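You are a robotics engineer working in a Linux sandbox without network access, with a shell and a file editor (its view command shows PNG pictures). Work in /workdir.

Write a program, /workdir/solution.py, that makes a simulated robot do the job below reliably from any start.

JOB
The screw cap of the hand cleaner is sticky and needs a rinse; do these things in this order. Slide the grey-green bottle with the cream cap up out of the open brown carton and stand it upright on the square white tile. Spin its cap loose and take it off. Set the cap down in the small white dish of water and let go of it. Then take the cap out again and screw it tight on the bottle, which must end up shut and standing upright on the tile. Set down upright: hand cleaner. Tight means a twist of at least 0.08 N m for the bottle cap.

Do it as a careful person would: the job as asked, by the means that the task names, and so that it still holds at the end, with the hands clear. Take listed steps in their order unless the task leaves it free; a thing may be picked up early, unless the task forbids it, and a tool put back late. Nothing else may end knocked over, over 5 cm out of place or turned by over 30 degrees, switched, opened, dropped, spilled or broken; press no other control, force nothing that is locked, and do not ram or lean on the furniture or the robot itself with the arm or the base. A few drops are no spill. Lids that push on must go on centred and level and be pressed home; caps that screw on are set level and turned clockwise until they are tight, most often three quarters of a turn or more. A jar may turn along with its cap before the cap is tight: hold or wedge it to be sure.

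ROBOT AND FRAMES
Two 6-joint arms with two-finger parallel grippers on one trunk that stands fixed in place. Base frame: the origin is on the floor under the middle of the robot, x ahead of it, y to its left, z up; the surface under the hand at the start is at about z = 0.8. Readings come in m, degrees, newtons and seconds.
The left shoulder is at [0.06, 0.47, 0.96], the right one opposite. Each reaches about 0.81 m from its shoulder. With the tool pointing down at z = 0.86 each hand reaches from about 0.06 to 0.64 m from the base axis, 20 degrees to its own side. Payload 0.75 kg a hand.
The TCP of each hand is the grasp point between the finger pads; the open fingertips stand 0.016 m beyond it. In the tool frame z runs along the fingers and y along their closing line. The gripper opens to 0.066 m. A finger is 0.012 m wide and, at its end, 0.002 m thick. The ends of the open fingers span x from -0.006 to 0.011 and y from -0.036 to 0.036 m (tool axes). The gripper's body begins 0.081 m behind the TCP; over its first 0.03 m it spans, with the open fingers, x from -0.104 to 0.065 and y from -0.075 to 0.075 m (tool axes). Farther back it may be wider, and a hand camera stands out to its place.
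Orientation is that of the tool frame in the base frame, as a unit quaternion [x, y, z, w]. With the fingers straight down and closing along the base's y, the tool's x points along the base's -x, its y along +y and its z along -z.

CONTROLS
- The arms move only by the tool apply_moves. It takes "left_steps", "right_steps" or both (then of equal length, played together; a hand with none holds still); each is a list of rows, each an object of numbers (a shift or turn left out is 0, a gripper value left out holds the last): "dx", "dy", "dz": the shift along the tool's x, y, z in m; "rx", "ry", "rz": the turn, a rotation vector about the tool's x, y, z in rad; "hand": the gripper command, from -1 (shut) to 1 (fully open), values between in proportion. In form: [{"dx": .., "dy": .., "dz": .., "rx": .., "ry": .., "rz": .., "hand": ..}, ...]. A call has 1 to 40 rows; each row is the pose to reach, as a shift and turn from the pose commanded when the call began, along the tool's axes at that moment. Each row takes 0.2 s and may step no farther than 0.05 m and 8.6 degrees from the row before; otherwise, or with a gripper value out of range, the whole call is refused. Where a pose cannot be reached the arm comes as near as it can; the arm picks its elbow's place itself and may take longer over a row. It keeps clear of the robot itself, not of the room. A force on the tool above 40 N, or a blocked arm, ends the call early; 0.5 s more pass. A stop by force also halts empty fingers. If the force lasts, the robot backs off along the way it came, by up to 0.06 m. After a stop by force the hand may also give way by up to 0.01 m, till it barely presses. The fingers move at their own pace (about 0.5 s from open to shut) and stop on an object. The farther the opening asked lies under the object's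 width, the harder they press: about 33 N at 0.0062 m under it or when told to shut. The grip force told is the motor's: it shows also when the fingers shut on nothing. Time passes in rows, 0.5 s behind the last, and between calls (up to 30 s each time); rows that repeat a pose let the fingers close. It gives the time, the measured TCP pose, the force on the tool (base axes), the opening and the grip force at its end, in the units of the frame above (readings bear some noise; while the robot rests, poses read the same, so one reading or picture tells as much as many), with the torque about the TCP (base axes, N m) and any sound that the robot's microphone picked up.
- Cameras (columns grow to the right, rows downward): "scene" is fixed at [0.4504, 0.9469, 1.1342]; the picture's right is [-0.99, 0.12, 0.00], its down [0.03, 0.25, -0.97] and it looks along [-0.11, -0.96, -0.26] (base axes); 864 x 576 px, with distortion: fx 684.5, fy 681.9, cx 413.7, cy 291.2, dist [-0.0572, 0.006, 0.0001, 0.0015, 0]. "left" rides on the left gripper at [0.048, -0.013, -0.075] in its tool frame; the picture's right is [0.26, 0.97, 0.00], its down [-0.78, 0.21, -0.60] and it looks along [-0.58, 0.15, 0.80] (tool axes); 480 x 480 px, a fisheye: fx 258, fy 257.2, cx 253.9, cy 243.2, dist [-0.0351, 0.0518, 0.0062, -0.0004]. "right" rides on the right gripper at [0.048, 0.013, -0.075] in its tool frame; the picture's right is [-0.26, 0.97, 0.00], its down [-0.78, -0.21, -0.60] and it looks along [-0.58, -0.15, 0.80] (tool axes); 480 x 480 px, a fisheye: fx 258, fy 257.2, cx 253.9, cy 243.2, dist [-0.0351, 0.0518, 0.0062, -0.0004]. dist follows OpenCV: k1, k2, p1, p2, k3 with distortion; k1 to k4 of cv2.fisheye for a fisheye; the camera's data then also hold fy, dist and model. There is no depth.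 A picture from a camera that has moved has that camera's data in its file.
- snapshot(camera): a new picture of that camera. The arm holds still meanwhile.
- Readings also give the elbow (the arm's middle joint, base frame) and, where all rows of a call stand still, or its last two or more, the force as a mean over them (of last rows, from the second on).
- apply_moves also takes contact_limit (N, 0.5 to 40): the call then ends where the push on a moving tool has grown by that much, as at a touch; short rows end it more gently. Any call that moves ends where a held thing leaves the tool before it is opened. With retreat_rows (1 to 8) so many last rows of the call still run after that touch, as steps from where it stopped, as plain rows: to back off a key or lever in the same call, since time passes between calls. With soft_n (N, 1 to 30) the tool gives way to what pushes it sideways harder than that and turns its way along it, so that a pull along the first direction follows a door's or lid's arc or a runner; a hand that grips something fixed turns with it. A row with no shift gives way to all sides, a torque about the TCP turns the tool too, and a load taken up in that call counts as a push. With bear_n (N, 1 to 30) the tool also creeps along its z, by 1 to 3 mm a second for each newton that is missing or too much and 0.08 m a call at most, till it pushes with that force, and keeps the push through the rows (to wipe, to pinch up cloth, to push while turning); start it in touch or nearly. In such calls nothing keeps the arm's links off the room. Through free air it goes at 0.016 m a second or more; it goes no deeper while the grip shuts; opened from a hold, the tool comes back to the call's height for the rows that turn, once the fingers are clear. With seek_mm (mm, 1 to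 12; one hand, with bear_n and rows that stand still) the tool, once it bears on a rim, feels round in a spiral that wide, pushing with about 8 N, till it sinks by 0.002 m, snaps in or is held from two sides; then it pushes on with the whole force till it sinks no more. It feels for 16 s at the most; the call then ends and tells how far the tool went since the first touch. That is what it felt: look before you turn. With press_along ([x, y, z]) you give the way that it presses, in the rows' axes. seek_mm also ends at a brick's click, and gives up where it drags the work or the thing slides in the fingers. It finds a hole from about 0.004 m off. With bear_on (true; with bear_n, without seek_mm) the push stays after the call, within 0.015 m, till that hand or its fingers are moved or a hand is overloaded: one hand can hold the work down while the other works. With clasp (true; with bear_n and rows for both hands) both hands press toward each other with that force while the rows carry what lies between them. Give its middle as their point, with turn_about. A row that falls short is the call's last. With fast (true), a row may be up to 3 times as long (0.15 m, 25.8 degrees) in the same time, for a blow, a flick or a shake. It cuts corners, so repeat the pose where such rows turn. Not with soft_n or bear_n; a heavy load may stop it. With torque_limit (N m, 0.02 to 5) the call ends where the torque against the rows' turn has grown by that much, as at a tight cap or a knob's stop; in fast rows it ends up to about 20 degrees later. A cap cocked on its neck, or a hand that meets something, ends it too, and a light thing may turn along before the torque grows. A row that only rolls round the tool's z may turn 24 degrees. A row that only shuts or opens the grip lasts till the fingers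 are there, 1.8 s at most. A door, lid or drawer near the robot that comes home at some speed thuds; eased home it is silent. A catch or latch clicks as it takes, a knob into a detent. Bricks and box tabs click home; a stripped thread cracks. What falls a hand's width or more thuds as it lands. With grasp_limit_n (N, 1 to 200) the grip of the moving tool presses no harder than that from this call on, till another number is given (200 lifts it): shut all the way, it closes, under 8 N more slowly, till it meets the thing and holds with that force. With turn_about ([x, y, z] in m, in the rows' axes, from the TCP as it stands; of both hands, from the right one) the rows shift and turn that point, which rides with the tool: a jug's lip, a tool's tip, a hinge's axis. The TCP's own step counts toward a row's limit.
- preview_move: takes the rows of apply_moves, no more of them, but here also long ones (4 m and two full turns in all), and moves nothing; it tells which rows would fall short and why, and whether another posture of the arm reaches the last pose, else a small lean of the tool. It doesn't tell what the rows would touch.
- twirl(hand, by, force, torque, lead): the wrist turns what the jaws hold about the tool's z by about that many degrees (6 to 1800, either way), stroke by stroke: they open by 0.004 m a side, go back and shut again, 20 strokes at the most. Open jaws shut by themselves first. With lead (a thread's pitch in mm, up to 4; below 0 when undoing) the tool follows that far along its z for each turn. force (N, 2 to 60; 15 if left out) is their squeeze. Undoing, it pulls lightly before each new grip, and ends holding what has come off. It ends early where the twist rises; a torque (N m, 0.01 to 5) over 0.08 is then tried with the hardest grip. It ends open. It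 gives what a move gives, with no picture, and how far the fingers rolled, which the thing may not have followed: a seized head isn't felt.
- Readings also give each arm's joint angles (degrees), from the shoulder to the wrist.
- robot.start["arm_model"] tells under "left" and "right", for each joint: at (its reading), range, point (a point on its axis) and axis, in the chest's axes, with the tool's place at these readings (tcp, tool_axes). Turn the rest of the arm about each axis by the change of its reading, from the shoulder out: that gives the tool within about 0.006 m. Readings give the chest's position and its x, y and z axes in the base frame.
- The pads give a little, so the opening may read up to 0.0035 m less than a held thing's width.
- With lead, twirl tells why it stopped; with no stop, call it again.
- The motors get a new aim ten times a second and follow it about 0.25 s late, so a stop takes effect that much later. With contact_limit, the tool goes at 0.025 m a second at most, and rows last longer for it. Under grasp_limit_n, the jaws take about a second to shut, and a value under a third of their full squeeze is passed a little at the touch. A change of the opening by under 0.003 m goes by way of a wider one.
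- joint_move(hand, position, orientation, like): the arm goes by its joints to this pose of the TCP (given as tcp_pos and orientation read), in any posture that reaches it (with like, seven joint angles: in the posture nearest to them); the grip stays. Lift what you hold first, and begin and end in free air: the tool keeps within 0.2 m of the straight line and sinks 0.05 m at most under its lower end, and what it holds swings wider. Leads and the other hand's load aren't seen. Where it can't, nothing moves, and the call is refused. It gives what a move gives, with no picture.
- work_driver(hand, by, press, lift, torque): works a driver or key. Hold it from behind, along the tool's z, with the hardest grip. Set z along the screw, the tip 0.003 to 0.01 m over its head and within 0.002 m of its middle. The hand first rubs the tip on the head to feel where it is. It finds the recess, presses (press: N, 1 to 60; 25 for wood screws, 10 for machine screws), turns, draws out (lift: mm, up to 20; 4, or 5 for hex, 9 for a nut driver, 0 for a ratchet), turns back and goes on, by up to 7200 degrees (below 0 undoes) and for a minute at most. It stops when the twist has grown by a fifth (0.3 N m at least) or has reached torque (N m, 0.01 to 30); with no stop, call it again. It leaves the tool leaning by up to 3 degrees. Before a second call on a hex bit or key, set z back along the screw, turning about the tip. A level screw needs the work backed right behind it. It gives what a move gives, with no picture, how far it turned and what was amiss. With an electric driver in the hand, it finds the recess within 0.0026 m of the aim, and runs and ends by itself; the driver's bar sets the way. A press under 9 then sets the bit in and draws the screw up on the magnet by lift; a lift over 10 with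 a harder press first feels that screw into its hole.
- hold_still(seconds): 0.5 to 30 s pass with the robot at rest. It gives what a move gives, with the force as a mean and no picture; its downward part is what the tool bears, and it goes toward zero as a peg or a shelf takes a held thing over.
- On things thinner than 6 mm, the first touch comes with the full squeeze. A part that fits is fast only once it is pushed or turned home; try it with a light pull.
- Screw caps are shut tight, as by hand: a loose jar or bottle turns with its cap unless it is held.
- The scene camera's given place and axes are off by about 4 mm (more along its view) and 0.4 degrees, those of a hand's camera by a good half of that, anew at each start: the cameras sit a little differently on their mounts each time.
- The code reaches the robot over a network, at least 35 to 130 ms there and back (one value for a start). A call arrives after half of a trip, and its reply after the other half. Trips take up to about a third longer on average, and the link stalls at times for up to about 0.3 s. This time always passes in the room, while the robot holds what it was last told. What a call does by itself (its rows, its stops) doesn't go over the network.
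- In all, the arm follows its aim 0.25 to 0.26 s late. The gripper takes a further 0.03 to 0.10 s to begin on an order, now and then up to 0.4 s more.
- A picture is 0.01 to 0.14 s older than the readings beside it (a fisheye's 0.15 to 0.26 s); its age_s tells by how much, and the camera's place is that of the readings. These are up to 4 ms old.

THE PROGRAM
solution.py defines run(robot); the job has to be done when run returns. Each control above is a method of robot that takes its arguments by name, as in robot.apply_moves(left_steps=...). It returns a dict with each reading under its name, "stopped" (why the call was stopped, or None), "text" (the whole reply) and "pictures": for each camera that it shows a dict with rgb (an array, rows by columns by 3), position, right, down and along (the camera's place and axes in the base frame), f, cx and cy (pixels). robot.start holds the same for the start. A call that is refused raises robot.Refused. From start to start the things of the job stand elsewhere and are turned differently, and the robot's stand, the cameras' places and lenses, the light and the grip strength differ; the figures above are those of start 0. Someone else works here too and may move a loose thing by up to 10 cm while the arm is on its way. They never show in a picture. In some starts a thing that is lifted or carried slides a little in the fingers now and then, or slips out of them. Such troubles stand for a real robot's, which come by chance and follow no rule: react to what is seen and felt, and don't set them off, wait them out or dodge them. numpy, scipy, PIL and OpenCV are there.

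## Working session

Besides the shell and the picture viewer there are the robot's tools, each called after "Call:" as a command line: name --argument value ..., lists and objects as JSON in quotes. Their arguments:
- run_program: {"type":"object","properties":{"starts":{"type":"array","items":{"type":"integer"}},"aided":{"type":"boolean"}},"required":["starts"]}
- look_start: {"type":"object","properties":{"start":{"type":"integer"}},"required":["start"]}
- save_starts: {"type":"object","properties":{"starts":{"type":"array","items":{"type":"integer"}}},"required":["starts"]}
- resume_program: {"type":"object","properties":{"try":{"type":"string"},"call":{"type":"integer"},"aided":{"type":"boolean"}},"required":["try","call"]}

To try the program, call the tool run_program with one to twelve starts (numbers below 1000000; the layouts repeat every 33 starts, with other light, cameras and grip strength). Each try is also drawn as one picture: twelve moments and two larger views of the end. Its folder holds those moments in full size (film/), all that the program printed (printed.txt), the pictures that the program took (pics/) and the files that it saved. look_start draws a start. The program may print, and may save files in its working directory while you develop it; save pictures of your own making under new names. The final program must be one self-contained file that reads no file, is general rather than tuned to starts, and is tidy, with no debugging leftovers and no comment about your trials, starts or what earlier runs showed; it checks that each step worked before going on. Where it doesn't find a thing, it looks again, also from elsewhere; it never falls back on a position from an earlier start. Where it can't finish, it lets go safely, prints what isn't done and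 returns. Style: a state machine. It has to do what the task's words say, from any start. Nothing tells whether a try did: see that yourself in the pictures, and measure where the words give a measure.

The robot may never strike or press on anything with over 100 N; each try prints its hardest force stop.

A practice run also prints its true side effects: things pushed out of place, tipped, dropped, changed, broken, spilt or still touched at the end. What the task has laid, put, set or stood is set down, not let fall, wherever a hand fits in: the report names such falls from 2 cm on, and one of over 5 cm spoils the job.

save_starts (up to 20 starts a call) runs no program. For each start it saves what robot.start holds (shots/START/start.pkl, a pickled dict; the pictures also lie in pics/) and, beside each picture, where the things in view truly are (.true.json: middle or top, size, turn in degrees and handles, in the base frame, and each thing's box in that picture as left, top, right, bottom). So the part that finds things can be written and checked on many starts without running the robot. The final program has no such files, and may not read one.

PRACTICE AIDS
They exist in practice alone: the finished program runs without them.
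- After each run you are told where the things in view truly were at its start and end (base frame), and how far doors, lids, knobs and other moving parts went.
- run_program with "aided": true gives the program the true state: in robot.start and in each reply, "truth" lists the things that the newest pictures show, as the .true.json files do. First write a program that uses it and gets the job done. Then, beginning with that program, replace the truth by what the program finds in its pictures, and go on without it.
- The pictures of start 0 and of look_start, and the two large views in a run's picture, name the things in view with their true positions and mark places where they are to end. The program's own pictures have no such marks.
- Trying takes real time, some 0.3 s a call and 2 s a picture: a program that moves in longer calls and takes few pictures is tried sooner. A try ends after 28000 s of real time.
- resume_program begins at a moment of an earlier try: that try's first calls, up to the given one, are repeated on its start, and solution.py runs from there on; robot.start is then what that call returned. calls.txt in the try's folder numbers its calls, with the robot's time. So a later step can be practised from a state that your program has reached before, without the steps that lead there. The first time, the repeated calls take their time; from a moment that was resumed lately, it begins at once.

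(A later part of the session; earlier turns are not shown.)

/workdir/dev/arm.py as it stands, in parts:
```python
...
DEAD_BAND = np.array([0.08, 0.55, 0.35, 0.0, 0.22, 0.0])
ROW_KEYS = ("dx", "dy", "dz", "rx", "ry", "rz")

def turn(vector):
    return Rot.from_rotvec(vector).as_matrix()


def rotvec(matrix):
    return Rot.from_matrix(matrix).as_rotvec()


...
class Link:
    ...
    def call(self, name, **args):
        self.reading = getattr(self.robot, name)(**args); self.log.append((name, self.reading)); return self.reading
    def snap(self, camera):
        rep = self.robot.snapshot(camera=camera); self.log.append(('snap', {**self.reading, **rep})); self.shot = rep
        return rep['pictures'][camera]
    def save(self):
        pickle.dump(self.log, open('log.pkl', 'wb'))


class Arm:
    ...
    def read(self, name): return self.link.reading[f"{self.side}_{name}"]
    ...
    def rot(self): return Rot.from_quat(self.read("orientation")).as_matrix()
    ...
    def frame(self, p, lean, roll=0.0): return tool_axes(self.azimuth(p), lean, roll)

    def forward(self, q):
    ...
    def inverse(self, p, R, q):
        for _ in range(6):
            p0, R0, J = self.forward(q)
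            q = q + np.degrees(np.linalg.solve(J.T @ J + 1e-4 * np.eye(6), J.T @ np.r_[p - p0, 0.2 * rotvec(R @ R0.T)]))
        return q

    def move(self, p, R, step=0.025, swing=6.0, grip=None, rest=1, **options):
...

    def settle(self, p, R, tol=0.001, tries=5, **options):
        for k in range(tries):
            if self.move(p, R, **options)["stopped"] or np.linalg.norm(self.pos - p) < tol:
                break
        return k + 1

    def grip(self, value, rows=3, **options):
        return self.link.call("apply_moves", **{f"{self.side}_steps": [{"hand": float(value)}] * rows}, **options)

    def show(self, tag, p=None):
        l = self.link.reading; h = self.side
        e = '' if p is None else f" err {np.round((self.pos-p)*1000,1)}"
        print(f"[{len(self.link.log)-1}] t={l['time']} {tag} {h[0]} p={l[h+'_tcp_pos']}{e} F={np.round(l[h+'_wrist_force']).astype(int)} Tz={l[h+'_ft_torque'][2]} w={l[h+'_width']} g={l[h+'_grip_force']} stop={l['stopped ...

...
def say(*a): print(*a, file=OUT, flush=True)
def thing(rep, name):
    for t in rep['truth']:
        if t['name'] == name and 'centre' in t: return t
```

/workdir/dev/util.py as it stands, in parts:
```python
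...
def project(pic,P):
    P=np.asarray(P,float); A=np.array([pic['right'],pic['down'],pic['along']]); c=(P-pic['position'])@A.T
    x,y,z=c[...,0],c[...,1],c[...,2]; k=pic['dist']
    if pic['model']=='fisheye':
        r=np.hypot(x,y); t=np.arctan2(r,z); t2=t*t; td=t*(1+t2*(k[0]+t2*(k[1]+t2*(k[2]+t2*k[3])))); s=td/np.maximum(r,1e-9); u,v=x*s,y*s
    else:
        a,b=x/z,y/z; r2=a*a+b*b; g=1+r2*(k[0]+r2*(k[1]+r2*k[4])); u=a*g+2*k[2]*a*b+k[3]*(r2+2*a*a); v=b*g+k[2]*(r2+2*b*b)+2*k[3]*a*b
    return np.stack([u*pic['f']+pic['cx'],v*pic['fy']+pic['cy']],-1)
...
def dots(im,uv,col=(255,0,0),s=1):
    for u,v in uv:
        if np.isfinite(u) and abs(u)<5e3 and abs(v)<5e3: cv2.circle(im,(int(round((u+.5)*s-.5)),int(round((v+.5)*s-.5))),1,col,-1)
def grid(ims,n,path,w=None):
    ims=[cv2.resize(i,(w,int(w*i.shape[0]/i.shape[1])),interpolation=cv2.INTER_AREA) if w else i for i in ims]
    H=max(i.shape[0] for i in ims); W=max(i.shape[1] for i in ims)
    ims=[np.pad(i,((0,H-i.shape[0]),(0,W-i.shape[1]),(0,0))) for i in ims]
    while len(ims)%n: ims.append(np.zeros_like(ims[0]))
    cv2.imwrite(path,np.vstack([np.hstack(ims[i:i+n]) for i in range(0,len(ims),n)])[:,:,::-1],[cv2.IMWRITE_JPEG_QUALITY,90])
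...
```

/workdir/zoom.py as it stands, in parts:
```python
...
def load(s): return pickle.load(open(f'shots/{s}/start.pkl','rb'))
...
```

```bash
cd /workdir/dev; cat > a3.py <<'E'
from util import *; from kin import *
np.set_printoptions(precision=2,suppress=True,linewidth=200)
m,rec=pickle.load(open('/workdir/runs/004_start1/rec.pkl','rb'))
import itertools
for H in ('left','right'):
  for hyp in (0,1):
    K=Kin(m[H]); X=[];Q=[]; prev=None
    for i,(h,p,R,r) in enumerate(rec):
        if h!=H: continue
        q=np.array(r[h+'_joint angles'])[J6]; pm=np.array(r[h+'_tcp_pos']); Rm=Rot.from_quat(r[h+'_orientation']).as_matrix()
        if prev is None: pc,Rc=p,R
        else:
            p0,R0,Rm0=prev; d=R0.T@(p-p0); W=R0.T@R
            if hyp==0: pc,Rc=p,R
            else: pc=pc+Rm0@d; Rc=Rm0@W@Rm0.T@Rc
        prev=(p,R,Rm)
        qm=K.ik(pm,Rm,q); qc=K.ik(pc,Rc,q); X.append(qc-qm);Q.append(qm)
    X=np.array(X)[2:-2];Q=np.array(Q)[2:-2]; dq=np.diff(Q,axis=0); X=X[1:]
    for j in (0,1,2,4):
        up=X[dq[:,j]>0.15,j]; dn=X[dq[:,j]<-0.15,j]
        print(H,hyp,j,'up',up.mean().round(2),up.std().round(2),len(up),'down',dn.mean().round(2),dn.std().round(2),len(dn))
    if hyp==0:
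        print(np.c_[dq[-28:,1],X[-28:,1]].T); print(np.c_[dq[-28:,2],X[-28:,2]].T)
E
python3 a3.py
```

```text
left 0 0 up 0.17 0.07 20 down -0.15 0.09 21
left 0 1 up 0.46 0.24 14 down -1.73 0.2 13
left 0 2 up 0.6 0.22 30 down -0.27 0.35 29
left 0 4 up 0.03 0.28 31 down -0.42 0.21 34
[[-0.06 -0.59  0.17  0.99  0.02 -0.07  0.21 -0.02 -0.88  0.7  -0.    0.3  -1.91 -0.04 -0.01  1.51  0.1  -1.35  2.8  -1.   -2.01  0.28 -1.36  3.09  0.03 -0.09  0.04 -0.04]
 [ 0.03 -1.76  0.27  0.23 -0.87 -0.88  0.72 -0.45 -1.86  0.31 -1.01  0.22 -1.47 -0.73 -0.92  0.75 -0.13 -1.73  0.71 -1.44 -1.37  1.03 -1.52  0.28 -1.13 -0.64 -1.3   0.59]]
[[  2.05   4.7   -4.9   -0.61   0.46  -0.32  -1.9    0.35   3.6   -5.93   3.34  -4.2    8.41  -0.55   0.57  -2.71  -2.4    5.88 -10.23   6.42   4.13  -3.98   4.25  -4.27   0.34   0.13  -2.58  -1.91]
 [  0.51   0.51   0.11   0.09   0.5   -0.48  -0.76   0.7    0.72  -0.03   0.52   0.37   0.32  -0.85   0.47  -0.6   -0.32   0.82  -0.62   0.22   0.23  -1.     0.5    0.31   0.63   0.37  -0.68  -0.65]]
left 1 0 up 0.19 0.09 20 down -0.13 0.1 21
left 1 1 up 0.57 0.29 14 down -1.62 0.28 13
left 1 2 up 0.54 0.22 30 down -0.31 0.35 29
left 1 4 up -0.01 0.25 31 down -0.44 0.23 34
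right 0 0 up 0.29 0.1 17 down -0.06 0.1 20
right 0 1 up 0.62 0.11 12 down -1.35 0.16 10
right 0 2 up 0.48 0.16 20 down -0.55 0.16 19
right 0 4 up -0.26 0.24 32 down -0.74 0.32 31
[[-0.04  0.45  0.67 -0.06  0.09  1.54 -0.06 -0.   -1.92  0.    0.04  0.82 -0.76  1.09  0.    0.43 -0.02  0.15 -0.06 -0.46 -1.09 -0.2  -0.22 -0.12  0.01 -0.78 -0.35  1.14]
 [-1.54  0.43  0.64  0.19 -1.47  0.52 -0.93 -1.5  -1.53  0.34 -1.67  0.44 -1.42  0.61 -0.23  0.83 -0.89  0.93 -1.24 -1.2  -1.31 -1.03 -1.54 -0.5  -0.41 -1.42 -1.5   0.68]]
[[ 1.16 -2.78 -0.07  0.37  0.21 -2.93  4.14 -0.4   1.    1.37 -3.28 -2.95  3.65 -2.45  0.96 -2.65  5.39  0.07 -1.25 -0.   -2.03  2.89 -0.06 -0.44 -0.78  2.07 -0.06 -2.99]
 [ 0.29 -0.63  0.37  0.44  0.39 -0.39  0.62 -0.51  0.71  0.77 -0.38 -0.39  0.49 -0.57  0.34 -0.71  0.09 -0.21 -0.75  0.2  -0.95  0.38 -0.32 -0.52 -0.52  0.39 -0.4  -0.84]]
right 1 0 up 0.03 0.08 17 down -0.32 0.1 20
right 1 1 up 0.73 0.11 12 down -1.26 0.16 10
right 1 2 up 1.1 0.15 20 down 0.16 0.14 19
right 1 4 up -1.04 0.21 32 down -1.48 0.34 31
```

```bash
cd /workdir; sed -i 's/^DEAD_BAND = .*/DEAD_BAND = np.array([0.14, 0.9, 0.45, 0.0, 0.2, 0.0])/' dev/arm.py
python3 - <<'E'
s=open('/workdir/dev/arm.py').read()
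s=s.replace('''    def settle(self''','''    def trim(self, p, R):
        """Small correction of the position by the waist, elbow and wrist alone, as the shoulder sticks most."""
        J = self.forward(self.joints)[2]
        weight = np.array([1, 1, 1, 0.1, 0.1, 0.1])
        error = weight * np.r_[p - self.pos, 0.2 * rotvec(R @ self.rot.T)]
        A = weight[:, None] * J * [1, 0, 1, 0, 1, 0]
        change = J @ np.linalg.solve(A.T @ A + 1e-5 * np.eye(6), A.T @ error)
        return self.move(self.pos + change[:3], turn(change[3:] / 0.2) @ self.rot, rest=2)

    def settle(self''')
open('/workdir/dev/arm.py','w').write(s)
E
cat > dev/e3.py <<'E'
def run(robot):
    k = Link(robot); rng = np.random.default_rng(0); L, R_ = Arm(k, 'left'), Arm(k, 'right')
    for a, c, lean in ((L, np.array([0.40, 0.12, 0.96]), 0), (R_, np.array([0.37, 0.02, 0.93]), 80)):
        if a is R_:
            p = np.array([0.36, 0.4, 1.05]); L.move(p, L.frame(p, 0))
            p = np.array([0.30, -0.1, 1.05]); a.move(p, a.frame(p, 60))
        for mode in (0, 1):
            E = []
            for i in range(14):
                p = c + rng.normal(size=3) * (0.003 if i % 2 else 0.012); e = []
                for j in range(4):
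                    if mode and j > 0 and np.linalg.norm(a.pos - p) < 0.004: a.trim(p, a.frame(p, lean))
                    else: a.move(p, a.frame(p, lean), rest=2)
                    d = (a.pos - p) * 1000; e.append([np.hypot(*d[:2]), abs(d[2]), np.degrees(np.linalg.norm(rotvec(a.rot @ a.frame(p, lean).T)))])
                E.append(e)
            say(a.side, mode, '\n', np.mean(E, 0).T.round(2).tolist(), '\n', np.max(E, 0).T.round(2).tolist())
E
cat dev/arm.py dev/e3.py > solution.py
```

```text
(no output)
```

Call:
run_program --starts '[30]' --aided true

```text
start 30: the program ran to its end; ended at 271 s after 226 calls; force stops 0; side effects: none; picture: runs/006_start30/film.png
truly, at the start (base frame, m): hand cleaner bottle middle [0.545, -0.062, 0.869], turned 66.0 degrees; baking tile top [0.457, 0.126, 0.805], turned -176.0 degrees; bottle cap middle [0.545, -0.062, 0.936], turned 66.0 degrees; mixing dish top [0.553, 0.417, 0.804], turned -108.0 degrees; baking tile middle [0.457, 0.126, 0.803], turned -176.0 degrees
truly, at the end (base frame, m): hand cleaner bottle middle [0.545, -0.062, 0.869], turned 66.0 degrees; baking tile top [0.457, 0.126, 0.805], turned -176.0 degrees; bottle cap middle [0.545, -0.062, 0.936], turned 66.0 degrees; mixing dish top [0.553, 0.417, 0.804], turned -108.0 degrees; baking tile middle [0.457, 0.126, 0.803], turned -176.0 degrees; open carton middle [0.55, -0.07, 0.842], turned 90.0 degrees; mixing dish middle [0.553, 0.417, 0.813], turned -108.0 degrees; top left small parts cabinet drawer middle [0.7, 0.43, 1.048], slid to 0.0 (shut 0.0, open 0.125); second left small parts cabinet drawer middle [0.7, 0.43, 0.975], slid to 0.0 (shut 0.0, open 0.125); top second small parts cabinet drawer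 middle [0.7, 0.527, 1.048], slid to 0.0 (shut 0.0, open 0.125); second second small parts cabinet drawer middle [0.7, 0.527, 0.975], slid to 0.0 (shut 0.0, open 0.125); third left small parts cabinet drawer middle [0.7, 0.43, 0.902], slid to 0.0 (shut 0.0, open 0.125); third second small parts cabinet drawer middle [0.7, 0.527, 0.902], slid to 0.0 (shut 0.0, open 0.125); top third small parts cabinet drawer middle [0.7, 0.624, 1.048], slid to 0.0 (shut 0.0, open 0.125); bottom left small parts cabinet drawer middle [0.7, 0.43, 0.829], slid to 0.0 (shut 0.0, open 0.125); second third small parts cabinet drawer middle [0.7, 0.624, 0.975], slid to 0.0 (shut 0.0, open 0.125)
truly, parts that move: second left small parts cabinet drawer slides from 0 (shut) to 125 (open) mm: 0 at the start, 0 to 0 on the way, 0 at the end; third left small parts cabinet drawer slides from 0 (shut) to 125 (open) mm: 0 at the start, 0 to 0 on the way, 0 at the end; top left small parts cabinet drawer slides from 0 (shut) to 125 (open) mm: 0 at the start, 0 to 0 on the way, 0 at the end; bottom left small parts cabinet drawer slides from 0 (shut) to 125 (open) mm: 0 at the start, 0 to 0 on the way, 0 at the end; top second small parts cabinet drawer slides from 0 (shut) to 125 (open) mm: 0 at the start, 0 to 0 on the way, 0 at the end; second second small parts cabinet drawer slides from 0 (shut) to 125 (open) mm: 0 at the start, 0 to 0 on the way, 0 at the end; third second small parts cabinet drawer slides from 0 (shut) to 125 (open) mm: 0 at the start, 0 to 0 on the way, 0 at the end; top third small parts cabinet drawer slides from 0 (shut) to 125 (open) mm: 0 at the start, 0 to 0 on the way, 0 at the end
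```

```bash
cd /workdir; cat $(ls -d runs/* | tail -1)/out.txt
```

```text
left 0 
 [[1.19, 0.71, 0.59, 0.75], [4.15, 1.17, 1.08, 1.58], [0.52, 0.28, 0.28, 0.27]] 
 [[2.25, 1.56, 1.08, 1.32], [7.25, 6.09, 4.09, 4.54], [0.95, 0.81, 0.5, 0.43]]
left 1 
 [[1.32, 1.11, 0.8, 0.65], [4.52, 1.35, 0.92, 0.8], [0.59, 0.31, 0.36, 0.36]] 
 [[3.05, 2.22, 1.47, 1.34], [7.44, 3.34, 3.16, 2.95], [0.98, 0.57, 0.67, 0.67]]
right 0 
 [[1.19, 1.0, 0.62, 0.65], [2.98, 1.31, 1.12, 1.23], [0.49, 0.4, 0.3, 0.34]] 
 [[2.73, 1.93, 1.73, 1.22], [14.17, 10.47, 3.07, 2.66], [1.82, 0.76, 0.51, 0.71]]
right 1 
 [[1.36, 1.04, 0.83, 0.76], [2.53, 0.77, 0.68, 0.7], [0.35, 0.6, 0.58, 0.6]] 
 [[4.1, 2.32, 1.95, 1.42], [5.46, 1.6, 1.56, 1.83], [0.71, 1.11, 1.1, 1.08]]
```

```bash
cd /workdir/dev; cat > v2.py <<'E'
from util import *
ims=[]
for s,h in ((24,'left'),(11,'left'),(32,'left')):
    d=pickle.load(open(f'/workdir/shots/{s}/start.pkl','rb')); p=d['pictures']['scene']
    R=Rot.from_quat(d[h+'_orientation']).as_matrix(); t=np.array(d[h+'_tcp_pos'])
    c=project(p,t+R@[0,0,-0.07]); S=2.5; n=240
    x0,y0=int(c[0]-n/2),max(0,int(c[1]-n/2))
    im=cv2.resize((255*(p['rgb'][y0:y0+n,x0:x0+n]/255.)**0.55).astype(np.uint8),None,fx=S,fy=S,interpolation=cv2.INTER_CUBIC)
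    G=np.array([[x,0,z] if s!=32 else [0,x,z] for x in np.arange(-0.12,0.081,0.02) for z in np.arange(0.02,-0.17,-0.02)])
    dots(im,project(p,G@R.T+t)-[x0,y0],(255,0,0),S); dots(im,project(p,t[None])-[x0,y0],(0,255,0),S); ims.append(im)
grid(ims,3,'/workdir/v/a.jpg')
E
python3 v2.py
```

```text
(no output)
```

View /workdir/v/a.jpg

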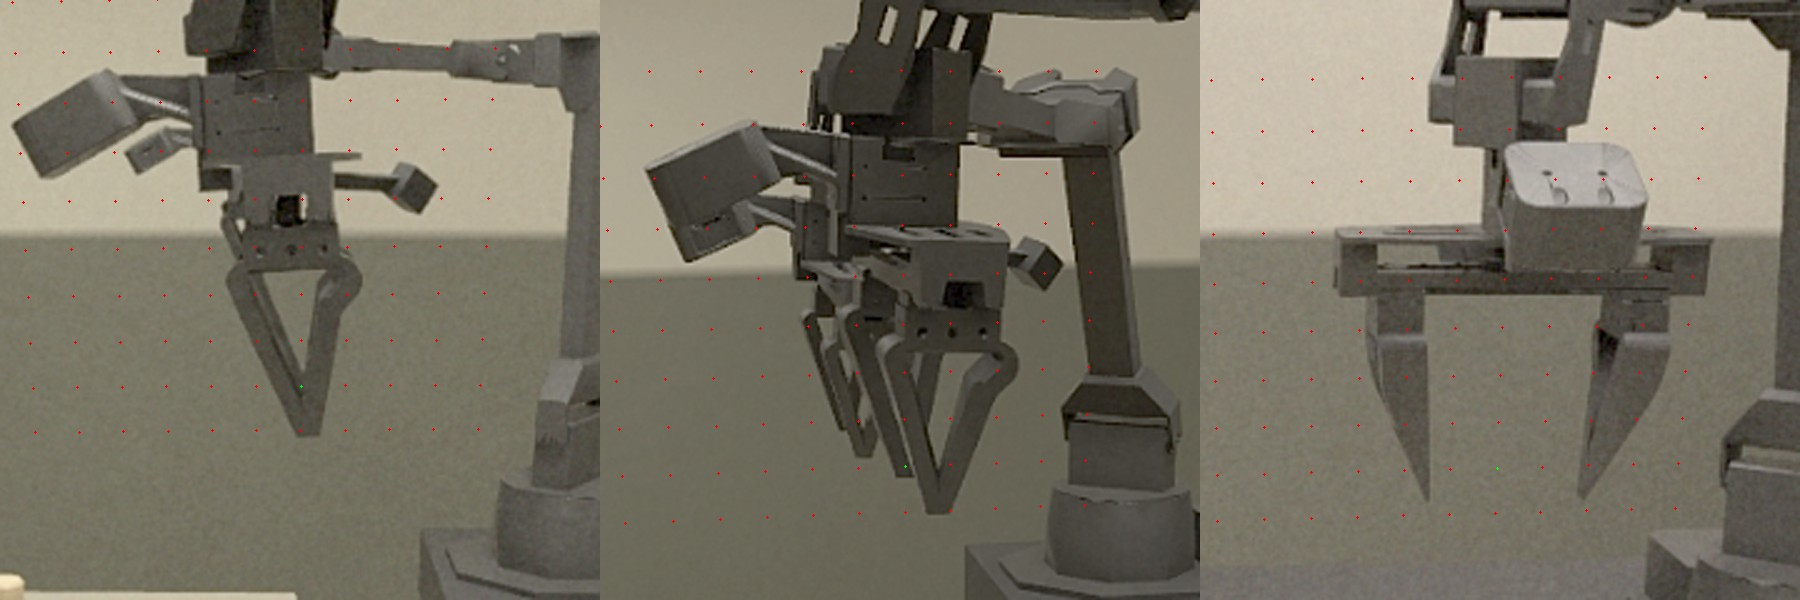

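```bash
cd /workdir/dev; cat > feas.py <<'E'
from util import *
def lay(s):
    T={}
    for c in ['scene','left','right']:
        for t in json.load(open(f'/workdir/shots/{s}/pics/000_{c}.true.json'))['things']:
            if 'centre' in t: T.setdefault(t['name'],t)
    return T
SL=np.array([.06,.47]);SR=np.array([.06,-.47])
foot=np.array([[b,l] for b,w in ((0,.04),(.03,.055),(.065,.075),(.09,.075),(.12,.075),(.15,.04),(.18,.04),(.21,.04),(.24,.03)) for l in np.linspace(-w,w,7)])
if __name__=='__main__':
  for s in range(33):
    T=lay(s); t=T['baking tile']; c=np.array(T['hand cleaner bottle']['centre'][:2])+[.005,-.008]
    a=np.radians(t['yaw']); R=np.array([[np.cos(a),-np.sin(a)],[np.sin(a),np.cos(a)]])
    res=[]
    for lim,devs in ((.04,[0]),(.044,range(-40,41,5))):
      best=(-1,);dl=9
      for u in np.linspace(-lim,lim,9):
        for v in np.linspace(-lim,lim,9):
            p=np.array(t['centre'][:2])+R@[u,v]; dL=np.linalg.norm(p-SL); dl=min(dl,dL)
            for dev in devs:
                az=np.arctan2(*(p-SR)[::-1])+np.radians(dev); f=np.array([np.cos(az),np.sin(az)]); n=np.array([-f[1],f[0]])
                dW=np.linalg.norm(p-0.2*f-SR)
                P=p-foot[:,:1]*f+foot[:,1:]*n; D=np.abs(P-c)-[.055,.07]; cl=(np.linalg.norm(np.maximum(D,0),axis=1)+np.minimum(D.max(1),0)).min()
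                m=min(.570-dL,.600-dW,cl-.008)
                if m>best[0]: best=(m,dL,dW,cl,dev)
      res.append(np.round(best,3).tolist())
    print(s,t['centre'][:2],'min dL %.3f'%dl,res[0][0],res[1])
E
python3 feas.py
```

```text
0 [0.411, 0.249] min dL 0.353 0.047 [0.057, 0.414, 0.543, 0.07, -10.0]
1 [0.421, 0.102] min dL 0.471 0.062 [0.096, 0.474, 0.501, 0.11, -30.0]
2 [0.397, 0.109] min dL 0.448 0.084 [0.122, 0.448, 0.474, 0.13, -25.0]
3 [0.386, 0.167] min dL 0.384 0.065 [0.092, 0.423, 0.508, 0.101, -25.0]
4 [0.487, 0.075] min dL 0.520 0.015 [0.05, 0.52, 0.538, 0.077, -35.0]
5 [0.374, 0.108] min dL 0.417 0.078 [0.114, 0.443, 0.485, 0.122, -30.0]
6 [0.534, 0.125] min dL 0.533 0.0 [0.026, 0.533, 0.566, 0.034, -30.0]
7 [0.424, 0.121] min dL 0.448 0.038 [0.082, 0.473, 0.515, 0.09, -35.0]
8 [0.516, 0.119] min dL 0.522 0.011 [0.028, 0.53, 0.57, 0.036, -25.0]
9 [0.41, 0.145] min dL 0.416 0.065 [0.089, 0.462, 0.505, 0.097, -30.0]
10 [0.593, 0.14] min dL 0.565 -0.001 [0.005, 0.565, 0.595, 0.026, -5.0]
11 [0.527, 0.173] min dL 0.495 -0.003 [0.005, 0.514, 0.59, 0.013, -20.0]
12 [0.418, 0.074] min dL 0.472 0.051 [0.095, 0.472, 0.504, 0.103, -25.0]
13 [0.512, 0.056] min dL 0.551 0.014 [0.019, 0.551, 0.56, 0.094, -40.0]
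14 [0.519, 0.12] min dL 0.523 0.009 [0.027, 0.532, 0.572, 0.035, -25.0]
15 [0.484, 0.129] min dL 0.483 0.022 [0.043, 0.495, 0.557, 0.056, -25.0]
16 [0.54, 0.121] min dL 0.535 -0.002 [0.023, 0.535, 0.577, 0.036, -30.0]
17 [0.367, 0.13] min dL 0.398 0.085 [0.122, 0.441, 0.472, 0.13, -30.0]
18 [0.498, 0.053] min dL 0.543 -0.006 [0.027, 0.543, 0.551, 0.067, -40.0]
19 [0.494, 0.103] min dL 0.508 -0.001 [0.036, 0.508, 0.564, 0.048, -25.0]
20 [0.465, 0.123] min dL 0.471 0.018 [0.055, 0.479, 0.545, 0.066, -25.0]
21 [0.576, 0.106] min dL 0.571 -0.007 [-0.001, 0.571, 0.599, 0.032, -20.0]
22 [0.485, 0.046] min dL 0.538 0.026 [0.032, 0.538, 0.545, 0.105, -40.0]
23 [0.503, 0.116] min dL 0.509 0.025 [0.048, 0.518, 0.548, 0.056, -15.0]
24 [0.516, 0.171] min dL 0.486 0.024 [0.029, 0.518, 0.571, 0.044, -25.0]
25 [0.403, 0.193] min dL 0.379 0.056 [0.077, 0.43, 0.523, 0.089, -25.0]
26 [0.403, 0.126] min dL 0.427 0.066 [0.095, 0.427, 0.505, 0.106, -20.0]
27 [0.589, 0.208] min dL 0.529 -0.015 [-0.015, 0.585, 0.612, 0.029, -5.0]
28 [0.478, 0.116] min dL 0.491 0.017 [0.047, 0.517, 0.549, 0.055, -40.0]
29 [0.436, 0.123] min dL 0.465 0.035 [0.083, 0.465, 0.511, 0.091, -30.0]
30 [0.457, 0.126] min dL 0.463 0.068 [0.083, 0.487, 0.516, 0.092, -20.0]
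31 [0.539, 0.207] min dL 0.485 -0.004 [-0.0, 0.513, 0.6, 0.008, -10.0]
32 [0.458, 0.118] min dL 0.478 0.022 [0.061, 0.5, 0.535, 0.069, -40.0]
```

```bash
cd /workdir; cat > dev/common.py <<'E'
def state(k, tag, cam='scene'):
    k.snap(cam); b, c = thing(k.shot, 'hand cleaner bottle'), thing(k.shot, 'bottle cap')
    f = lambda t: None if t is None else (t['centre'], t['yaw'], t['tilt'])
    say(f'   [{len(k.log)-1}] {tag}: bottle', f(b), 'cap', f(c))
    return b, c
def extra(k):
    say('   >>', ' | '.join(l for l in k.reading['text'].split('\n') if not l.startswith(('left_', 'right_', 'chest', 'time'))))
UP = np.array([0, 0, 1.0])
E
cat > dev/e4.py <<'E'
def run(robot):
    k = Link(robot); L, R = Arm(k, 'left'), Arm(k, 'right')
    try:
        cap = np.array(thing(robot.start, 'bottle cap')['centre']); tile = np.array(thing(robot.start, 'baking tile')['centre'])
        p = np.array([0.28, -0.42, 1.08]); R.move(p, R.frame(p, 10), step=0.04)
        lean = 65; F = L.frame(cap, lean); z = F[:, 2]
        p = cap - 0.10 * z + 0.03 * UP; L.settle(p, F, tries=2); L.show('stand', p); state(k, 'far', 'left')
        p = cap - 0.05 * z; L.settle(p, F, tries=2); L.show('near', p); b, c = state(k, 'near', 'left')
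        cap = np.array(c['centre'])
        p = cap - 0.005 * z; L.settle(p, F, step=0.01); L.show('at', p); state(k, 'at', 'left')
        L.grip(-1); L.show('shut'); state(k, 'shut', 'left'); state(k, 'shut')
        p0 = p
        for dz in (0.02, 0.10):
            p = p0 + dz * UP; L.move(p, F, step=0.015); L.show('up', p); state(k, 'up', 'left')
        state(k, 'up')
        goal = np.r_[tile[:2], p0[2] + 0.002]; F = L.frame(goal, lean); z = F[:, 2]; goal[:2] -= 0.005 * z[:2]
        p = goal + 0.10 * UP; L.move(p, F); L.show('over', p); state(k, 'over', 'left'); state(k, 'over')
        for dz in (0.02, 0.008, 0.004, 0.0, -0.003):
            p = goal + dz * UP; L.move(p, F, step=0.015); L.show('down', p); state(k, 'down', 'left')
        L.grip(1); state(k, 'open', 'left')
        p = goal - 0.06 * z; L.move(p, F); state(k, 'back', 'left')
        b, c = state(k, 'back'); cap = np.array(c['centre'])
        F = L.frame(cap, 0)
        for dz in (0.07, 0.035, 0.012):
            p = cap + dz * UP; L.settle(p, F, tries=3); L.show('above', p); state(k, 'above', 'left')
        L.grip(-1); L.show('shut'); state(k, 'shut', 'left'); state(k, 'shut')
        say('CALL', len(k.log) - 1)
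        k.call('twirl', hand='left', by=-90, force=30, lead=-3); L.show('twirl'); extra(k); state(k, 'tw', 'left')
    finally:
        k.save()
E
cat dev/arm.py dev/common.py dev/e4.py > solution.py
```

```text
(no output)
```

Call:
run_program --starts '[1]' --aided true

```text
start 1: the program ran to its end; ended at 54 s after 55 calls; force stops 0; side effects: none; picture: runs/007_start1/film.png
truly, at the start (base frame, m): hand cleaner bottle middle [0.495, -0.112, 0.869], turned 66.0 degrees; baking tile top [0.421, 0.102, 0.805], turned -132.0 degrees; bottle cap middle [0.495, -0.112, 0.936], turned 66.0 degrees; mixing dish top [0.507, 0.289, 0.804], turned -39.0 degrees; open carton middle [0.5, -0.12, 0.842], turned 90.0 degrees; baking tile middle [0.421, 0.102, 0.803], turned -132.0 degrees; mixing dish middle [0.507, 0.289, 0.813], turned -39.0 degrees; top left small parts cabinet drawer middle [0.65, 0.38, 1.048], slid to 0.0 (shut 0.0, open 0.125); second left small parts cabinet drawer middle [0.65, 0.38, 0.975], slid to 0.0 (shut 0.0, open 0.125); marbled clay charm middle [0.649, 0.38, 0.96], turned 180.0 degrees; third left small parts cabinet drawer middle [0.65, 0.38, 0.902], slid to 0.0 (shut 0.0, open 0.125); clay mould pack middle [0.724, -0.242, 0.824], turned -43.0 degrees; marbled clay charm middle [0.649, 0.38, 0.887], turned 140.0 degrees; melamine board middle [0.692, -0.363, 0.802], turned 89.0 degrees
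truly, at the end (base frame, m): hand cleaner bottle middle [0.418, 0.094, 0.871], turned 161.0 degrees; baking tile top [0.421, 0.102, 0.805], turned -132.0 degrees; bottle cap middle [0.418, 0.094, 0.938], turned 161.0 degrees; mixing dish top [0.507, 0.289, 0.804], turned -39.0 degrees; baking tile middle [0.421, 0.102, 0.803], turned -132.0 degrees; mixing dish middle [0.507, 0.289, 0.813], turned -39.0 degrees; open carton middle [0.5, -0.12, 0.842], turned 90.0 degrees; marbled clay charm middle [0.649, 0.38, 0.96], turned 180.0 degrees; second left small parts cabinet drawer middle [0.65, 0.38, 0.975], slid to 0.0 (shut 0.0, open 0.125); third left small parts cabinet drawer middle [0.65, 0.38, 0.902], slid to 0.0 (shut 0.0, open 0.125); marbled clay charm middle [0.649, 0.38, 0.887], turned 140.0 degrees; top left small parts cabinet drawer middle [0.65, 0.38, 1.048], slid to 0.0 (shut 0.0, open 0.125); copper mica jar middle [0.818, 0.026, 0.819], turned 25.0 degrees; clear plastic box middle [0.811, 0.006, 0.818], turned 64.0 degrees; copper mica jar lid middle [0.823, 0.015, 0.819], turned 25.0 degrees; silver mica jar lid middle [0.827, -0.029, 0.819], turned -17.0 degrees
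truly, parts that move: top left small parts cabinet drawer slides from 0 (shut) to 125 (open) mm: 0 at the start, 0 to 0 on the way, 0 at the end; second left small parts cabinet drawer slides from 0 (shut) to 125 (open) mm: 0 at the start, 0 to 0 on the way, 0 at the end; third left small parts cabinet drawer slides from 0 (shut) to 125 (open) mm: 0 at the start, 0 to 0 on the way, 0 at the end
```

```bash
cd /workdir; cat $(ls -d runs/* | tail -1)/out.txt
```

```text
[3] t=6.7 stand l p=[0.4406, -0.0399, 1.004] err [-0.1 -0.5 -4.3] F=[  8 -13  -1] Tz=-0.01 w=0.066 g=0.0 stop=None
   [4] far: bottle ([0.495, -0.112, 0.869], 66.0, 0) cap ([0.495, -0.112, 0.936], 66.0, 0)
[5] t=8.2 near l p=[0.4686, -0.0753, 0.9575] err [0.7 0.4 0.4] F=[-12  15   2] Tz=-0.06 w=0.066 g=0.1 stop=None
   [6] near: bottle ([0.495, -0.112, 0.869], 66.0, 0) cap ([0.495, -0.112, 0.936], 66.0, 0)
[11] t=14.1 at l p=[0.4911, -0.1078, 0.9378] err [-1.2  0.6 -0.3] F=[ 3 -5 -7] Tz=-0.01 w=0.066 g=0.0 stop=None
   [12] at: bottle ([0.495, -0.112, 0.869], 66.0, 0) cap ([0.495, -0.112, 0.936], 66.0, 0)
[13] t=15.8 shut l p=[0.4908, -0.1083, 0.9403] F=[ 3 -2 -3] Tz=-0.01 w=0.0236 g=29.8 stop=None
   [14] shut: bottle ([0.493, -0.114, 0.869], 66.0, 1) cap ([0.493, -0.113, 0.936], 66.0, 1)
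   [15] shut: bottle ([0.493, -0.114, 0.869], 66.0, 1) cap ([0.493, -0.113, 0.936], 66.0, 1)
[16] t=17.1 up l p=[0.4909, -0.1071, 0.9438] err [ -1.4   1.3 -14.3] F=[  1   1 -13] Tz=0.02 w=0.0236 g=30.0 stop=None
   [17] up: bottle ([0.491, -0.111, 0.873], 66.0, 2) cap ([0.493, -0.112, 0.94], 66.0, 2)
[18] t=19.4 up l p=[0.4923, -0.108, 1.0407] err [0.  0.4 2.6] F=[ -2   0 -13] Tz=0.0 w=0.0236 g=30.1 stop=None
   [19] up: bottle ([0.495, -0.112, 0.97], 66.0, 1) cap ([0.495, -0.112, 1.037], 66.0, 0)
   [20] up: bottle ([0.495, -0.112, 0.97], 66.0, 1) cap ([0.496, -0.112, 1.037], 66.0, 0)
[21] t=22.4 over l p=[0.4154, 0.1058, 1.0494] err [-2.4  0.6  9.3] F=[ 12 -13  -3] Tz=0.11 w=0.0236 g=30.4 stop=None
   [22] over: bottle ([0.419, 0.099, 0.977], 73.0, 2) cap ([0.419, 0.102, 1.044], 73.0, 2)
   [23] over: bottle ([0.419, 0.099, 0.977], 73.0, 2) cap ([0.419, 0.102, 1.044], 73.0, 2)
[24] t=24.6 down l p=[0.4184, 0.105, 0.9718] err [ 0.6 -0.2 11.7] F=[2 0 4] Tz=0.01 w=0.0234 g=30.1 stop=None
   [25] down: bottle ([0.422, 0.097, 0.9], 72.0, 3) cap ([0.422, 0.1, 0.967], 72.0, 3)
[26] t=25.9 down l p=[0.4177, 0.1055, 0.9488] err [-0.1  0.3  0.7] F=[ 3 -1  4] Tz=-0.06 w=0.0236 g=29.8 stop=None
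   [27] down: bottle ([0.421, 0.097, 0.877], 72.0, 3) cap ([0.421, 0.1, 0.944], 72.0, 3)
[28] t=27.0 down l p=[0.417, 0.1049, 0.9446] err [-0.8 -0.3  0.5] F=[-7  6  1] Tz=0.07 w=0.0236 g=30.2 stop=None
   [29] down: bottle ([0.42, 0.097, 0.872], 71.0, 2) cap ([0.421, 0.1, 0.939], 71.0, 2)
[30] t=28.1 down l p=[0.4185, 0.1049, 0.9442] err [ 0.7 -0.3  4.1] F=[0 1 9] Tz=-0.04 w=0.0234 g=30.4 stop=None
   [31] down: bottle ([0.42, 0.097, 0.872], 72.0, 3) cap ([0.422, 0.1, 0.939], 72.0, 3)
[32] t=29.2 down l p=[0.4191, 0.1033, 0.9438] err [ 1.3 -1.9  6.7] F=[-3  1  9] Tz=0.07 w=0.0234 g=29.6 stop=None
   [33] down: bottle ([0.421, 0.096, 0.872], 72.0, 2) cap ([0.423, 0.098, 0.939], 71.0, 2)
   [35] open: bottle ([0.419, 0.095, 0.871], 71.0, 0) cap ([0.419, 0.095, 0.938], 71.0, 0)
   [37] back: bottle ([0.419, 0.095, 0.871], 71.0, 0) cap ([0.419, 0.095, 0.938], 71.0, 0)
   [38] back: bottle ([0.419, 0.095, 0.871], 71.0, 0) cap ([0.419, 0.095, 0.938], 71.0, 0)
[41] t=38.2 above l p=[0.4194, 0.0931, 1.006] err [ 0.4 -1.9 -2. ] F=[ 18 -20   7] Tz=0.06 w=0.066 g=0.1 stop=None
   [42] above: bottle ([0.419, 0.095, 0.871], 71.0, 0) cap ([0.419, 0.095, 0.938], 71.0, 0)
[45] t=41.4 above l p=[0.4199, 0.0957, 0.974] err [0.9 0.7 1. ] F=[-1  3 -5] Tz=-0.02 w=0.066 g=0.1 stop=None
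   [46] above: bottle ([0.419, 0.095, 0.871], 71.0, 0) cap ([0.419, 0.095, 0.938], 71.0, 0)
[49] t=44.5 above l p=[0.4177, 0.0942, 0.9506] err [-1.3 -0.8  0.6] F=[-17  17  -5] Tz=0.01 w=0.066 g=0.0 stop=None
   [50] above: bottle ([0.419, 0.095, 0.871], 71.0, 0) cap ([0.419, 0.095, 0.938], 71.0, 0)
[51] t=46.2 shut l p=[0.4185, 0.0944, 0.9504] F=[-8  8  0] Tz=0.02 w=0.0236 g=30.1 stop=None
   [52] shut: bottle ([0.419, 0.094, 0.871], 71.0, 0) cap ([0.419, 0.094, 0.938], 71.0, 0)
   [53] shut: bottle ([0.419, 0.094, 0.871], 71.0, 0) cap ([0.419, 0.094, 0.938], 71.0, 0)
CALL 53
[54] t=53.6 twirl l p=[0.42, 0.0927, 0.9501] F=[ 4 -4  5] Tz=0.03 w=0.0375 g=0.0 stop=None
   >> fingers rolled: -90.0 | strokes: 2
   [55] tw: bottle ([0.418, 0.094, 0.871], 161.0, 0) cap ([0.418, 0.094, 0.938], 161.0, 0)
```

```bash
cd /workdir; cat > dev/e5.py <<'E'
def run(robot):
    say(list(robot.start.keys()))
    k = Link(robot); k.reading = robot.hold_still(seconds=0.5)
    def show(tag):
        l = k.reading; say(tag, l['time'], l['left_tcp_pos'], np.round(l['left_wrist_force']), l['left_ft_torque'], l['left_width'], l['left_grip_force'], l['left_joint angles'], l['stopped'])
    try:
        show('start')
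        for n in (8, 16, 28):
            k.call('apply_moves', left_steps=[{'hand': -1}] * 4, bear_n=n); show(f'bear {n}'); extra(k); state(k, 'b', 'left')
            for i in range(2):
                k.call('apply_moves', left_steps=[{'rz': -np.radians(5 * j)} for j in range(1, 5)], bear_n=n); show('turn'); extra(k); state(k, 't', 'left')
    finally:
        k.save()
E
cat dev/arm.py dev/common.py dev/e5.py > solution.py
```

```text
(no output)
```

Call:
resume_program --try "007_start1" --call 53 --aided true

```text
start 1: the program ran to its end; ended at 61 s after 19 calls; force stops 0; side effects: cleaner bottle is still touched; cleaner bottle/cap is still touched; picture: runs/008_start1/film.png
truly, at the start (base frame, m): hand cleaner bottle middle [0.495, -0.112, 0.869], turned 66.0 degrees; baking tile top [0.421, 0.102, 0.805], turned -132.0 degrees; bottle cap middle [0.495, -0.112, 0.936], turned 66.0 degrees; mixing dish top [0.507, 0.289, 0.804], turned -39.0 degrees; open carton middle [0.5, -0.12, 0.842], turned 90.0 degrees; baking tile middle [0.421, 0.102, 0.803], turned -132.0 degrees; mixing dish middle [0.507, 0.289, 0.813], turned -39.0 degrees; top left small parts cabinet drawer middle [0.65, 0.38, 1.048], slid to 0.0 (shut 0.0, open 0.125); second left small parts cabinet drawer middle [0.65, 0.38, 0.975], slid to 0.0 (shut 0.0, open 0.125); marbled clay charm middle [0.649, 0.38, 0.96], turned 180.0 degrees; third left small parts cabinet drawer middle [0.65, 0.38, 0.902], slid to 0.0 (shut 0.0, open 0.125); clay mould pack middle [0.724, -0.242, 0.824], turned -43.0 degrees; marbled clay charm middle [0.649, 0.38, 0.887], turned 140.0 degrees; melamine board middle [0.692, -0.363, 0.802], turned 89.0 degrees
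truly, at the end (base frame, m): hand cleaner bottle middle [0.423, 0.089, 0.871], turned 116.0 degrees; baking tile top [0.421, 0.102, 0.805], turned -132.0 degrees; bottle cap middle [0.423, 0.089, 0.938], turned -178.0 degrees; mixing dish top [0.507, 0.289, 0.804], turned -39.0 degrees; baking tile middle [0.421, 0.102, 0.803], turned -132.0 degrees; open carton middle [0.5, -0.12, 0.842], turned 90.0 degrees; mixing dish middle [0.507, 0.289, 0.813], turned -39.0 degrees; marbled clay charm middle [0.649, 0.38, 0.96], turned 180.0 degrees; second left small parts cabinet drawer middle [0.65, 0.38, 0.975], slid to 0.0 (shut 0.0, open 0.125); third left small parts cabinet drawer middle [0.65, 0.38, 0.902], slid to 0.0 (shut 0.0, open 0.125); marbled clay charm middle [0.649, 0.38, 0.887], turned 140.0 degrees; top left small parts cabinet drawer middle [0.65, 0.38, 1.048], slid to 0.0 (shut 0.0, open 0.125); copper mica jar middle [0.818, 0.026, 0.819], turned 25.0 degrees; clear plastic box middle [0.811, 0.006, 0.818], turned 64.0 degrees; clay block middle [0.822, 0.151, 0.808], turned 65.0 degrees; copper mica jar lid middle [0.823, 0.015, 0.819], turned 25.0 degrees
truly, parts that move: top left small parts cabinet drawer slides from 0 (shut) to 125 (open) mm: 0 at the start, 0 to 0 on the way, 0 at the end; second left small parts cabinet drawer slides from 0 (shut) to 125 (open) mm: 0 at the start, 0 to 0 on the way, 0 at the end; third left small parts cabinet drawer slides from 0 (shut) to 125 (open) mm: 0 at the start, 0 to 0 on the way, 0 at the end
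```

```bash
cd /workdir; cat $(ls -d runs/* | tail -1)/out.txt
```

```text
['stopped', 'text', 'time', 'left_tcp_pos', 'left_orientation', 'left_wrist_force', 'left_ft_torque', 'left_width', 'left_grip_force', 'left_joint angles', 'left_elbow', 'right_tcp_pos', 'right_orientation', 'right_wrist_force', 'right_ft_torque', 'right_width', 'right_grip_force', 'right_joint angles', 'right_elbow', 'chest position', 'chest axes', 'taken', 'truth', 'pictures', 'arm_model']
start 47.5 [0.4188, 0.0948, 0.9503] [-7.  8.  0.] [0.04, 0.05, 0.03] 0.0236 30.2 [46.2, 35.0, 0.0, 59.1, 0.3, 86.2, -0.4] None
bear 8 48.9 [0.4201, 0.0935, 0.9503] [ 11. -10.  16.] [0.35, 0.37, 0.04] 0.0236 30.0 [46.2, 34.7, 0.0, 59.6, 0.3, 85.1, -0.4] None
   >> left joints allow a turn about the tool's z of: [170.0, -170.0]
   [2] b: bottle ([0.42, 0.094, 0.871], 71.0, 1) cap ([0.42, 0.093, 0.938], 71.0, 1)
turn 50.5 [0.42, 0.0918, 0.95] [ 11. -13.  17.] [0.27, 0.24, -0.17] 0.0236 29.9 [46.3, 34.7, 0.0, 59.7, 0.4, 84.7, 19.0] None
   >> left joints allow a turn about the tool's z of: [190.0, -150.0]
   [4] t: bottle ([0.42, 0.091, 0.871], 90.0, 0) cap ([0.42, 0.091, 0.938], 90.0, 0)
turn 52.0 [0.4204, 0.0917, 0.9501] [ 3. -4.  9.] [0.06, -0.17, -0.19] 0.0236 29.7 [46.3, 34.6, 0.0, 59.8, 0.3, 84.5, 38.8] None
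   >> left joints allow a turn about the tool's z of: [210.0, -130.0]
   [6] t: bottle ([0.421, 0.092, 0.871], 109.0, 0) cap ([0.421, 0.092, 0.938], 109.0, 0)
bear 16 53.5 [0.4209, 0.0916, 0.9497] [ 9. -8. 22.] [0.46, 0.2, -0.03] 0.0236 30.0 [46.2, 34.1, 0.0, 60.8, 0.4, 83.2, 39.3] None
   >> left joints allow a turn about the tool's z of: [210.0, -130.0]
   [8] b: bottle ([0.421, 0.091, 0.871], 109.0, 0) cap ([0.421, 0.091, 0.938], 109.0, 0)
turn 55.0 [0.4217, 0.0901, 0.949] [ 10. -13.  24.] [0.53, 0.19, -0.22] 0.0232 29.9 [46.4, 33.8, 0.0, 61.5, 0.2, 82.0, 58.8] None
   >> left joints allow a turn about the tool's z of: [230.0, -110.0]
   [10] t: bottle ([0.422, 0.09, 0.871], 115.0, 0) cap ([0.422, 0.09, 0.938], 123.0, 0)
turn 56.5 [0.4219, 0.0897, 0.9489] [ 10. -11.  28.] [0.43, 0.42, -0.07] 0.0234 30.3 [46.3, 33.7, 0.0, 61.8, 0.2, 81.6, 79.5] None
   >> left joints allow a turn about the tool's z of: [250.0, -90.0]
   [12] t: bottle ([0.422, 0.09, 0.871], 115.0, 0) cap ([0.422, 0.09, 0.938], 143.0, 0)
bear 28 58.0 [0.4224, 0.0898, 0.9469] [  9. -10.  33.] [0.48, 0.35, 0.03] 0.0234 30.1 [46.3, 33.4, 0.0, 62.5, 0.2, 80.6, 79.8] None
   >> left joints allow a turn about the tool's z of: [250.0, -90.0]
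   [14] b: bottle ([0.422, 0.09, 0.871], 115.0, 0) cap ([0.422, 0.089, 0.938], 143.0, 0)
turn 59.5 [0.4226, 0.089, 0.9458] [ 5. -5. 31.] [0.29, 0.34, -0.06] 0.0234 30.7 [46.3, 33.3, 0.0, 63.0, 0.4, 79.8, 99.1] None
   >> left joints allow a turn about the tool's z of: [270.0, -70.0]
   [16] t: bottle ([0.423, 0.089, 0.871], 115.0, 0) cap ([0.423, 0.089, 0.938], 163.0, 0)
turn 61.0 [0.4237, 0.0886, 0.9438] [  8. -10.  37.] [0.51, 0.63, -0.2] 0.0236 29.8 [46.2, 33.3, 0.0, 63.5, 0.4, 79.0, 119.0] None
   >> left joints allow a turn about the tool's z of: [290.0, -50.0]
   [18] t: bottle ([0.423, 0.089, 0.871], 115.0, 0) cap ([0.423, 0.089, 0.938], -178.0, 0)
```

```bash
cd /workdir; python3 - <<'E'
s=open('/workdir/dev/arm.py').read()
s=s.replace('''    def trim(self''','''    def anchor(self):
        """Begins a run of open-loop rows from where the tool rests in free air."""
        self.aim = self.forward(self.inverse(self.pos, self.rot, self.joints) + self.lag)[:2]

    def play(self, poses, **options):
        """Open-loop rows through (position, frame, downward push in N, grip), counted from the last anchor."""
        rows, q = [], self.joints
        for p, R, push, grip in poses:
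            q = self.inverse(p, R, q)
            plain_p, plain_R, J = self.forward(q)
            lead_p, lead_R, _ = self.forward(q + self.lag - push * J[2] / STIFFNESS)
            aim = p + lead_p - plain_p, lead_R @ plain_R.T @ R
            row = np.r_[self.aim[1].T @ (aim[0] - self.aim[0]), rotvec(self.aim[1].T @ aim[1])]
            rows.append({**dict(zip(ROW_KEYS, map(float, row))), "hand": float(grip)})
        self.aim = aim
        return self.link.call("apply_moves", **{f"{self.side}_steps": rows}, **options)

    def trim(self''').replace("ROW_KEYS = (","STIFFNESS = np.array([4.0, 3.6, 4.0, 1.0, 1.0, 1.0])\nROW_KEYS = (")
open('/workdir/dev/arm.py','w').write(s)
E
cat > dev/e5.py <<'E'
def run(robot):
    k = Link(robot); L = Arm(k, 'left')
    def show(tag):
        l = k.reading; say(tag, l['time'], l['left_tcp_pos'], np.round(l['left_wrist_force']), l['left_ft_torque'][2], l['left_width'], 'tilt', np.round(np.degrees(L.rot[:2, 2]), 1), l['stopped'])
    try:
        for i in range(14):
            b, c = state(k, 'cap', 'left'); cap = np.array(c['centre']); p = cap + [0, 0, 0.0125]
            F = L.frame(cap, 0); spin = lambda a: turn([0, 0, np.radians(a)]) @ F
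            L.settle(p, spin(-32), tries=3, swing=8, grip=0.15); L.anchor(); p = L.pos
            push = 20 if i == 0 else 7
            L.play([(p, spin(-32), 0, -1)] * 3)
            L.play([(p, spin(-32), push * f, -1) for f in (0.33, 0.67, 1, 1)])
            if i < 2: show('press')
            L.play([(p, spin(a), push, -1) for a in list(range(-24, 33, 8)) + [32, 32]]); show('turned')
            L.play([(p, spin(32), push * f, -1) for f in (0.5, 0)] + [(p, spin(32), 0, 0.15)] * 3)
    finally:
        k.save()
E
cat dev/arm.py dev/common.py dev/e5.py > solution.py
```

```text
(no output)
```

Call:
resume_program --try "007_start1" --call 50 --aided true

```text
start 1: the program ran to its end; ended at 203 s after 109 calls; force stops 0; side effects: none; picture: runs/009_start1/film.png
truly, at the start (base frame, m): hand cleaner bottle middle [0.495, -0.112, 0.869], turned 66.0 degrees; baking tile top [0.421, 0.102, 0.805], turned -132.0 degrees; bottle cap middle [0.495, -0.112, 0.936], turned 66.0 degrees; mixing dish top [0.507, 0.289, 0.804], turned -39.0 degrees; open carton middle [0.5, -0.12, 0.842], turned 90.0 degrees; baking tile middle [0.421, 0.102, 0.803], turned -132.0 degrees; mixing dish middle [0.507, 0.289, 0.813], turned -39.0 degrees; top left small parts cabinet drawer middle [0.65, 0.38, 1.048], slid to 0.0 (shut 0.0, open 0.125); second left small parts cabinet drawer middle [0.65, 0.38, 0.975], slid to 0.0 (shut 0.0, open 0.125); marbled clay charm middle [0.649, 0.38, 0.96], turned 180.0 degrees; third left small parts cabinet drawer middle [0.65, 0.38, 0.902], slid to 0.0 (shut 0.0, open 0.125); clay mould pack middle [0.724, -0.242, 0.824], turned -43.0 degrees; marbled clay charm middle [0.649, 0.38, 0.887], turned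 140.0 degrees; melamine board middle [0.692, -0.363, 0.802], turned 89.0 degrees
truly, at the end (base frame, m): hand cleaner bottle middle [0.409, 0.102, 0.871], turned 79.0 degrees; baking tile top [0.421, 0.102, 0.805], turned -132.0 degrees; bottle cap middle [0.409, 0.102, 0.941], turned -119.0 degrees; mixing dish top [0.507, 0.289, 0.804], turned -39.0 degrees; baking tile middle [0.421, 0.102, 0.803], turned -132.0 degrees; mixing dish middle [0.507, 0.289, 0.813], turned -39.0 degrees; open carton middle [0.5, -0.12, 0.842], turned 90.0 degrees; marbled clay charm middle [0.649, 0.38, 0.96], turned 180.0 degrees; second left small parts cabinet drawer middle [0.65, 0.38, 0.975], slid to 0.0 (shut 0.0, open 0.125); third left small parts cabinet drawer middle [0.65, 0.38, 0.902], slid to 0.0 (shut 0.0, open 0.125); marbled clay charm middle [0.649, 0.38, 0.887], turned 140.0 degrees; top left small parts cabinet drawer middle [0.65, 0.38, 1.048], slid to 0.0 (shut 0.0, open 0.125); copper mica jar middle [0.818, 0.026, 0.819], turned 25.0 degrees; clear plastic box middle [0.811, 0.006, 0.818], turned 64.0 degrees; clay block middle [0.822, 0.151, 0.808], turned 65.0 degrees; copper mica jar lid middle [0.823, 0.015, 0.819], turned 25.0 degrees
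truly, parts that move: top left small parts cabinet drawer slides from 0 (shut) to 125 (open) mm: 0 at the start, 0 to 0 on the way, 0 at the end; second left small parts cabinet drawer slides from 0 (shut) to 125 (open) mm: 0 at the start, 0 to 0 on the way, 0 at the end; third left small parts cabinet drawer slides from 0 (shut) to 125 (open) mm: 0 at the start, 0 to 0 on the way, 0 at the end
```

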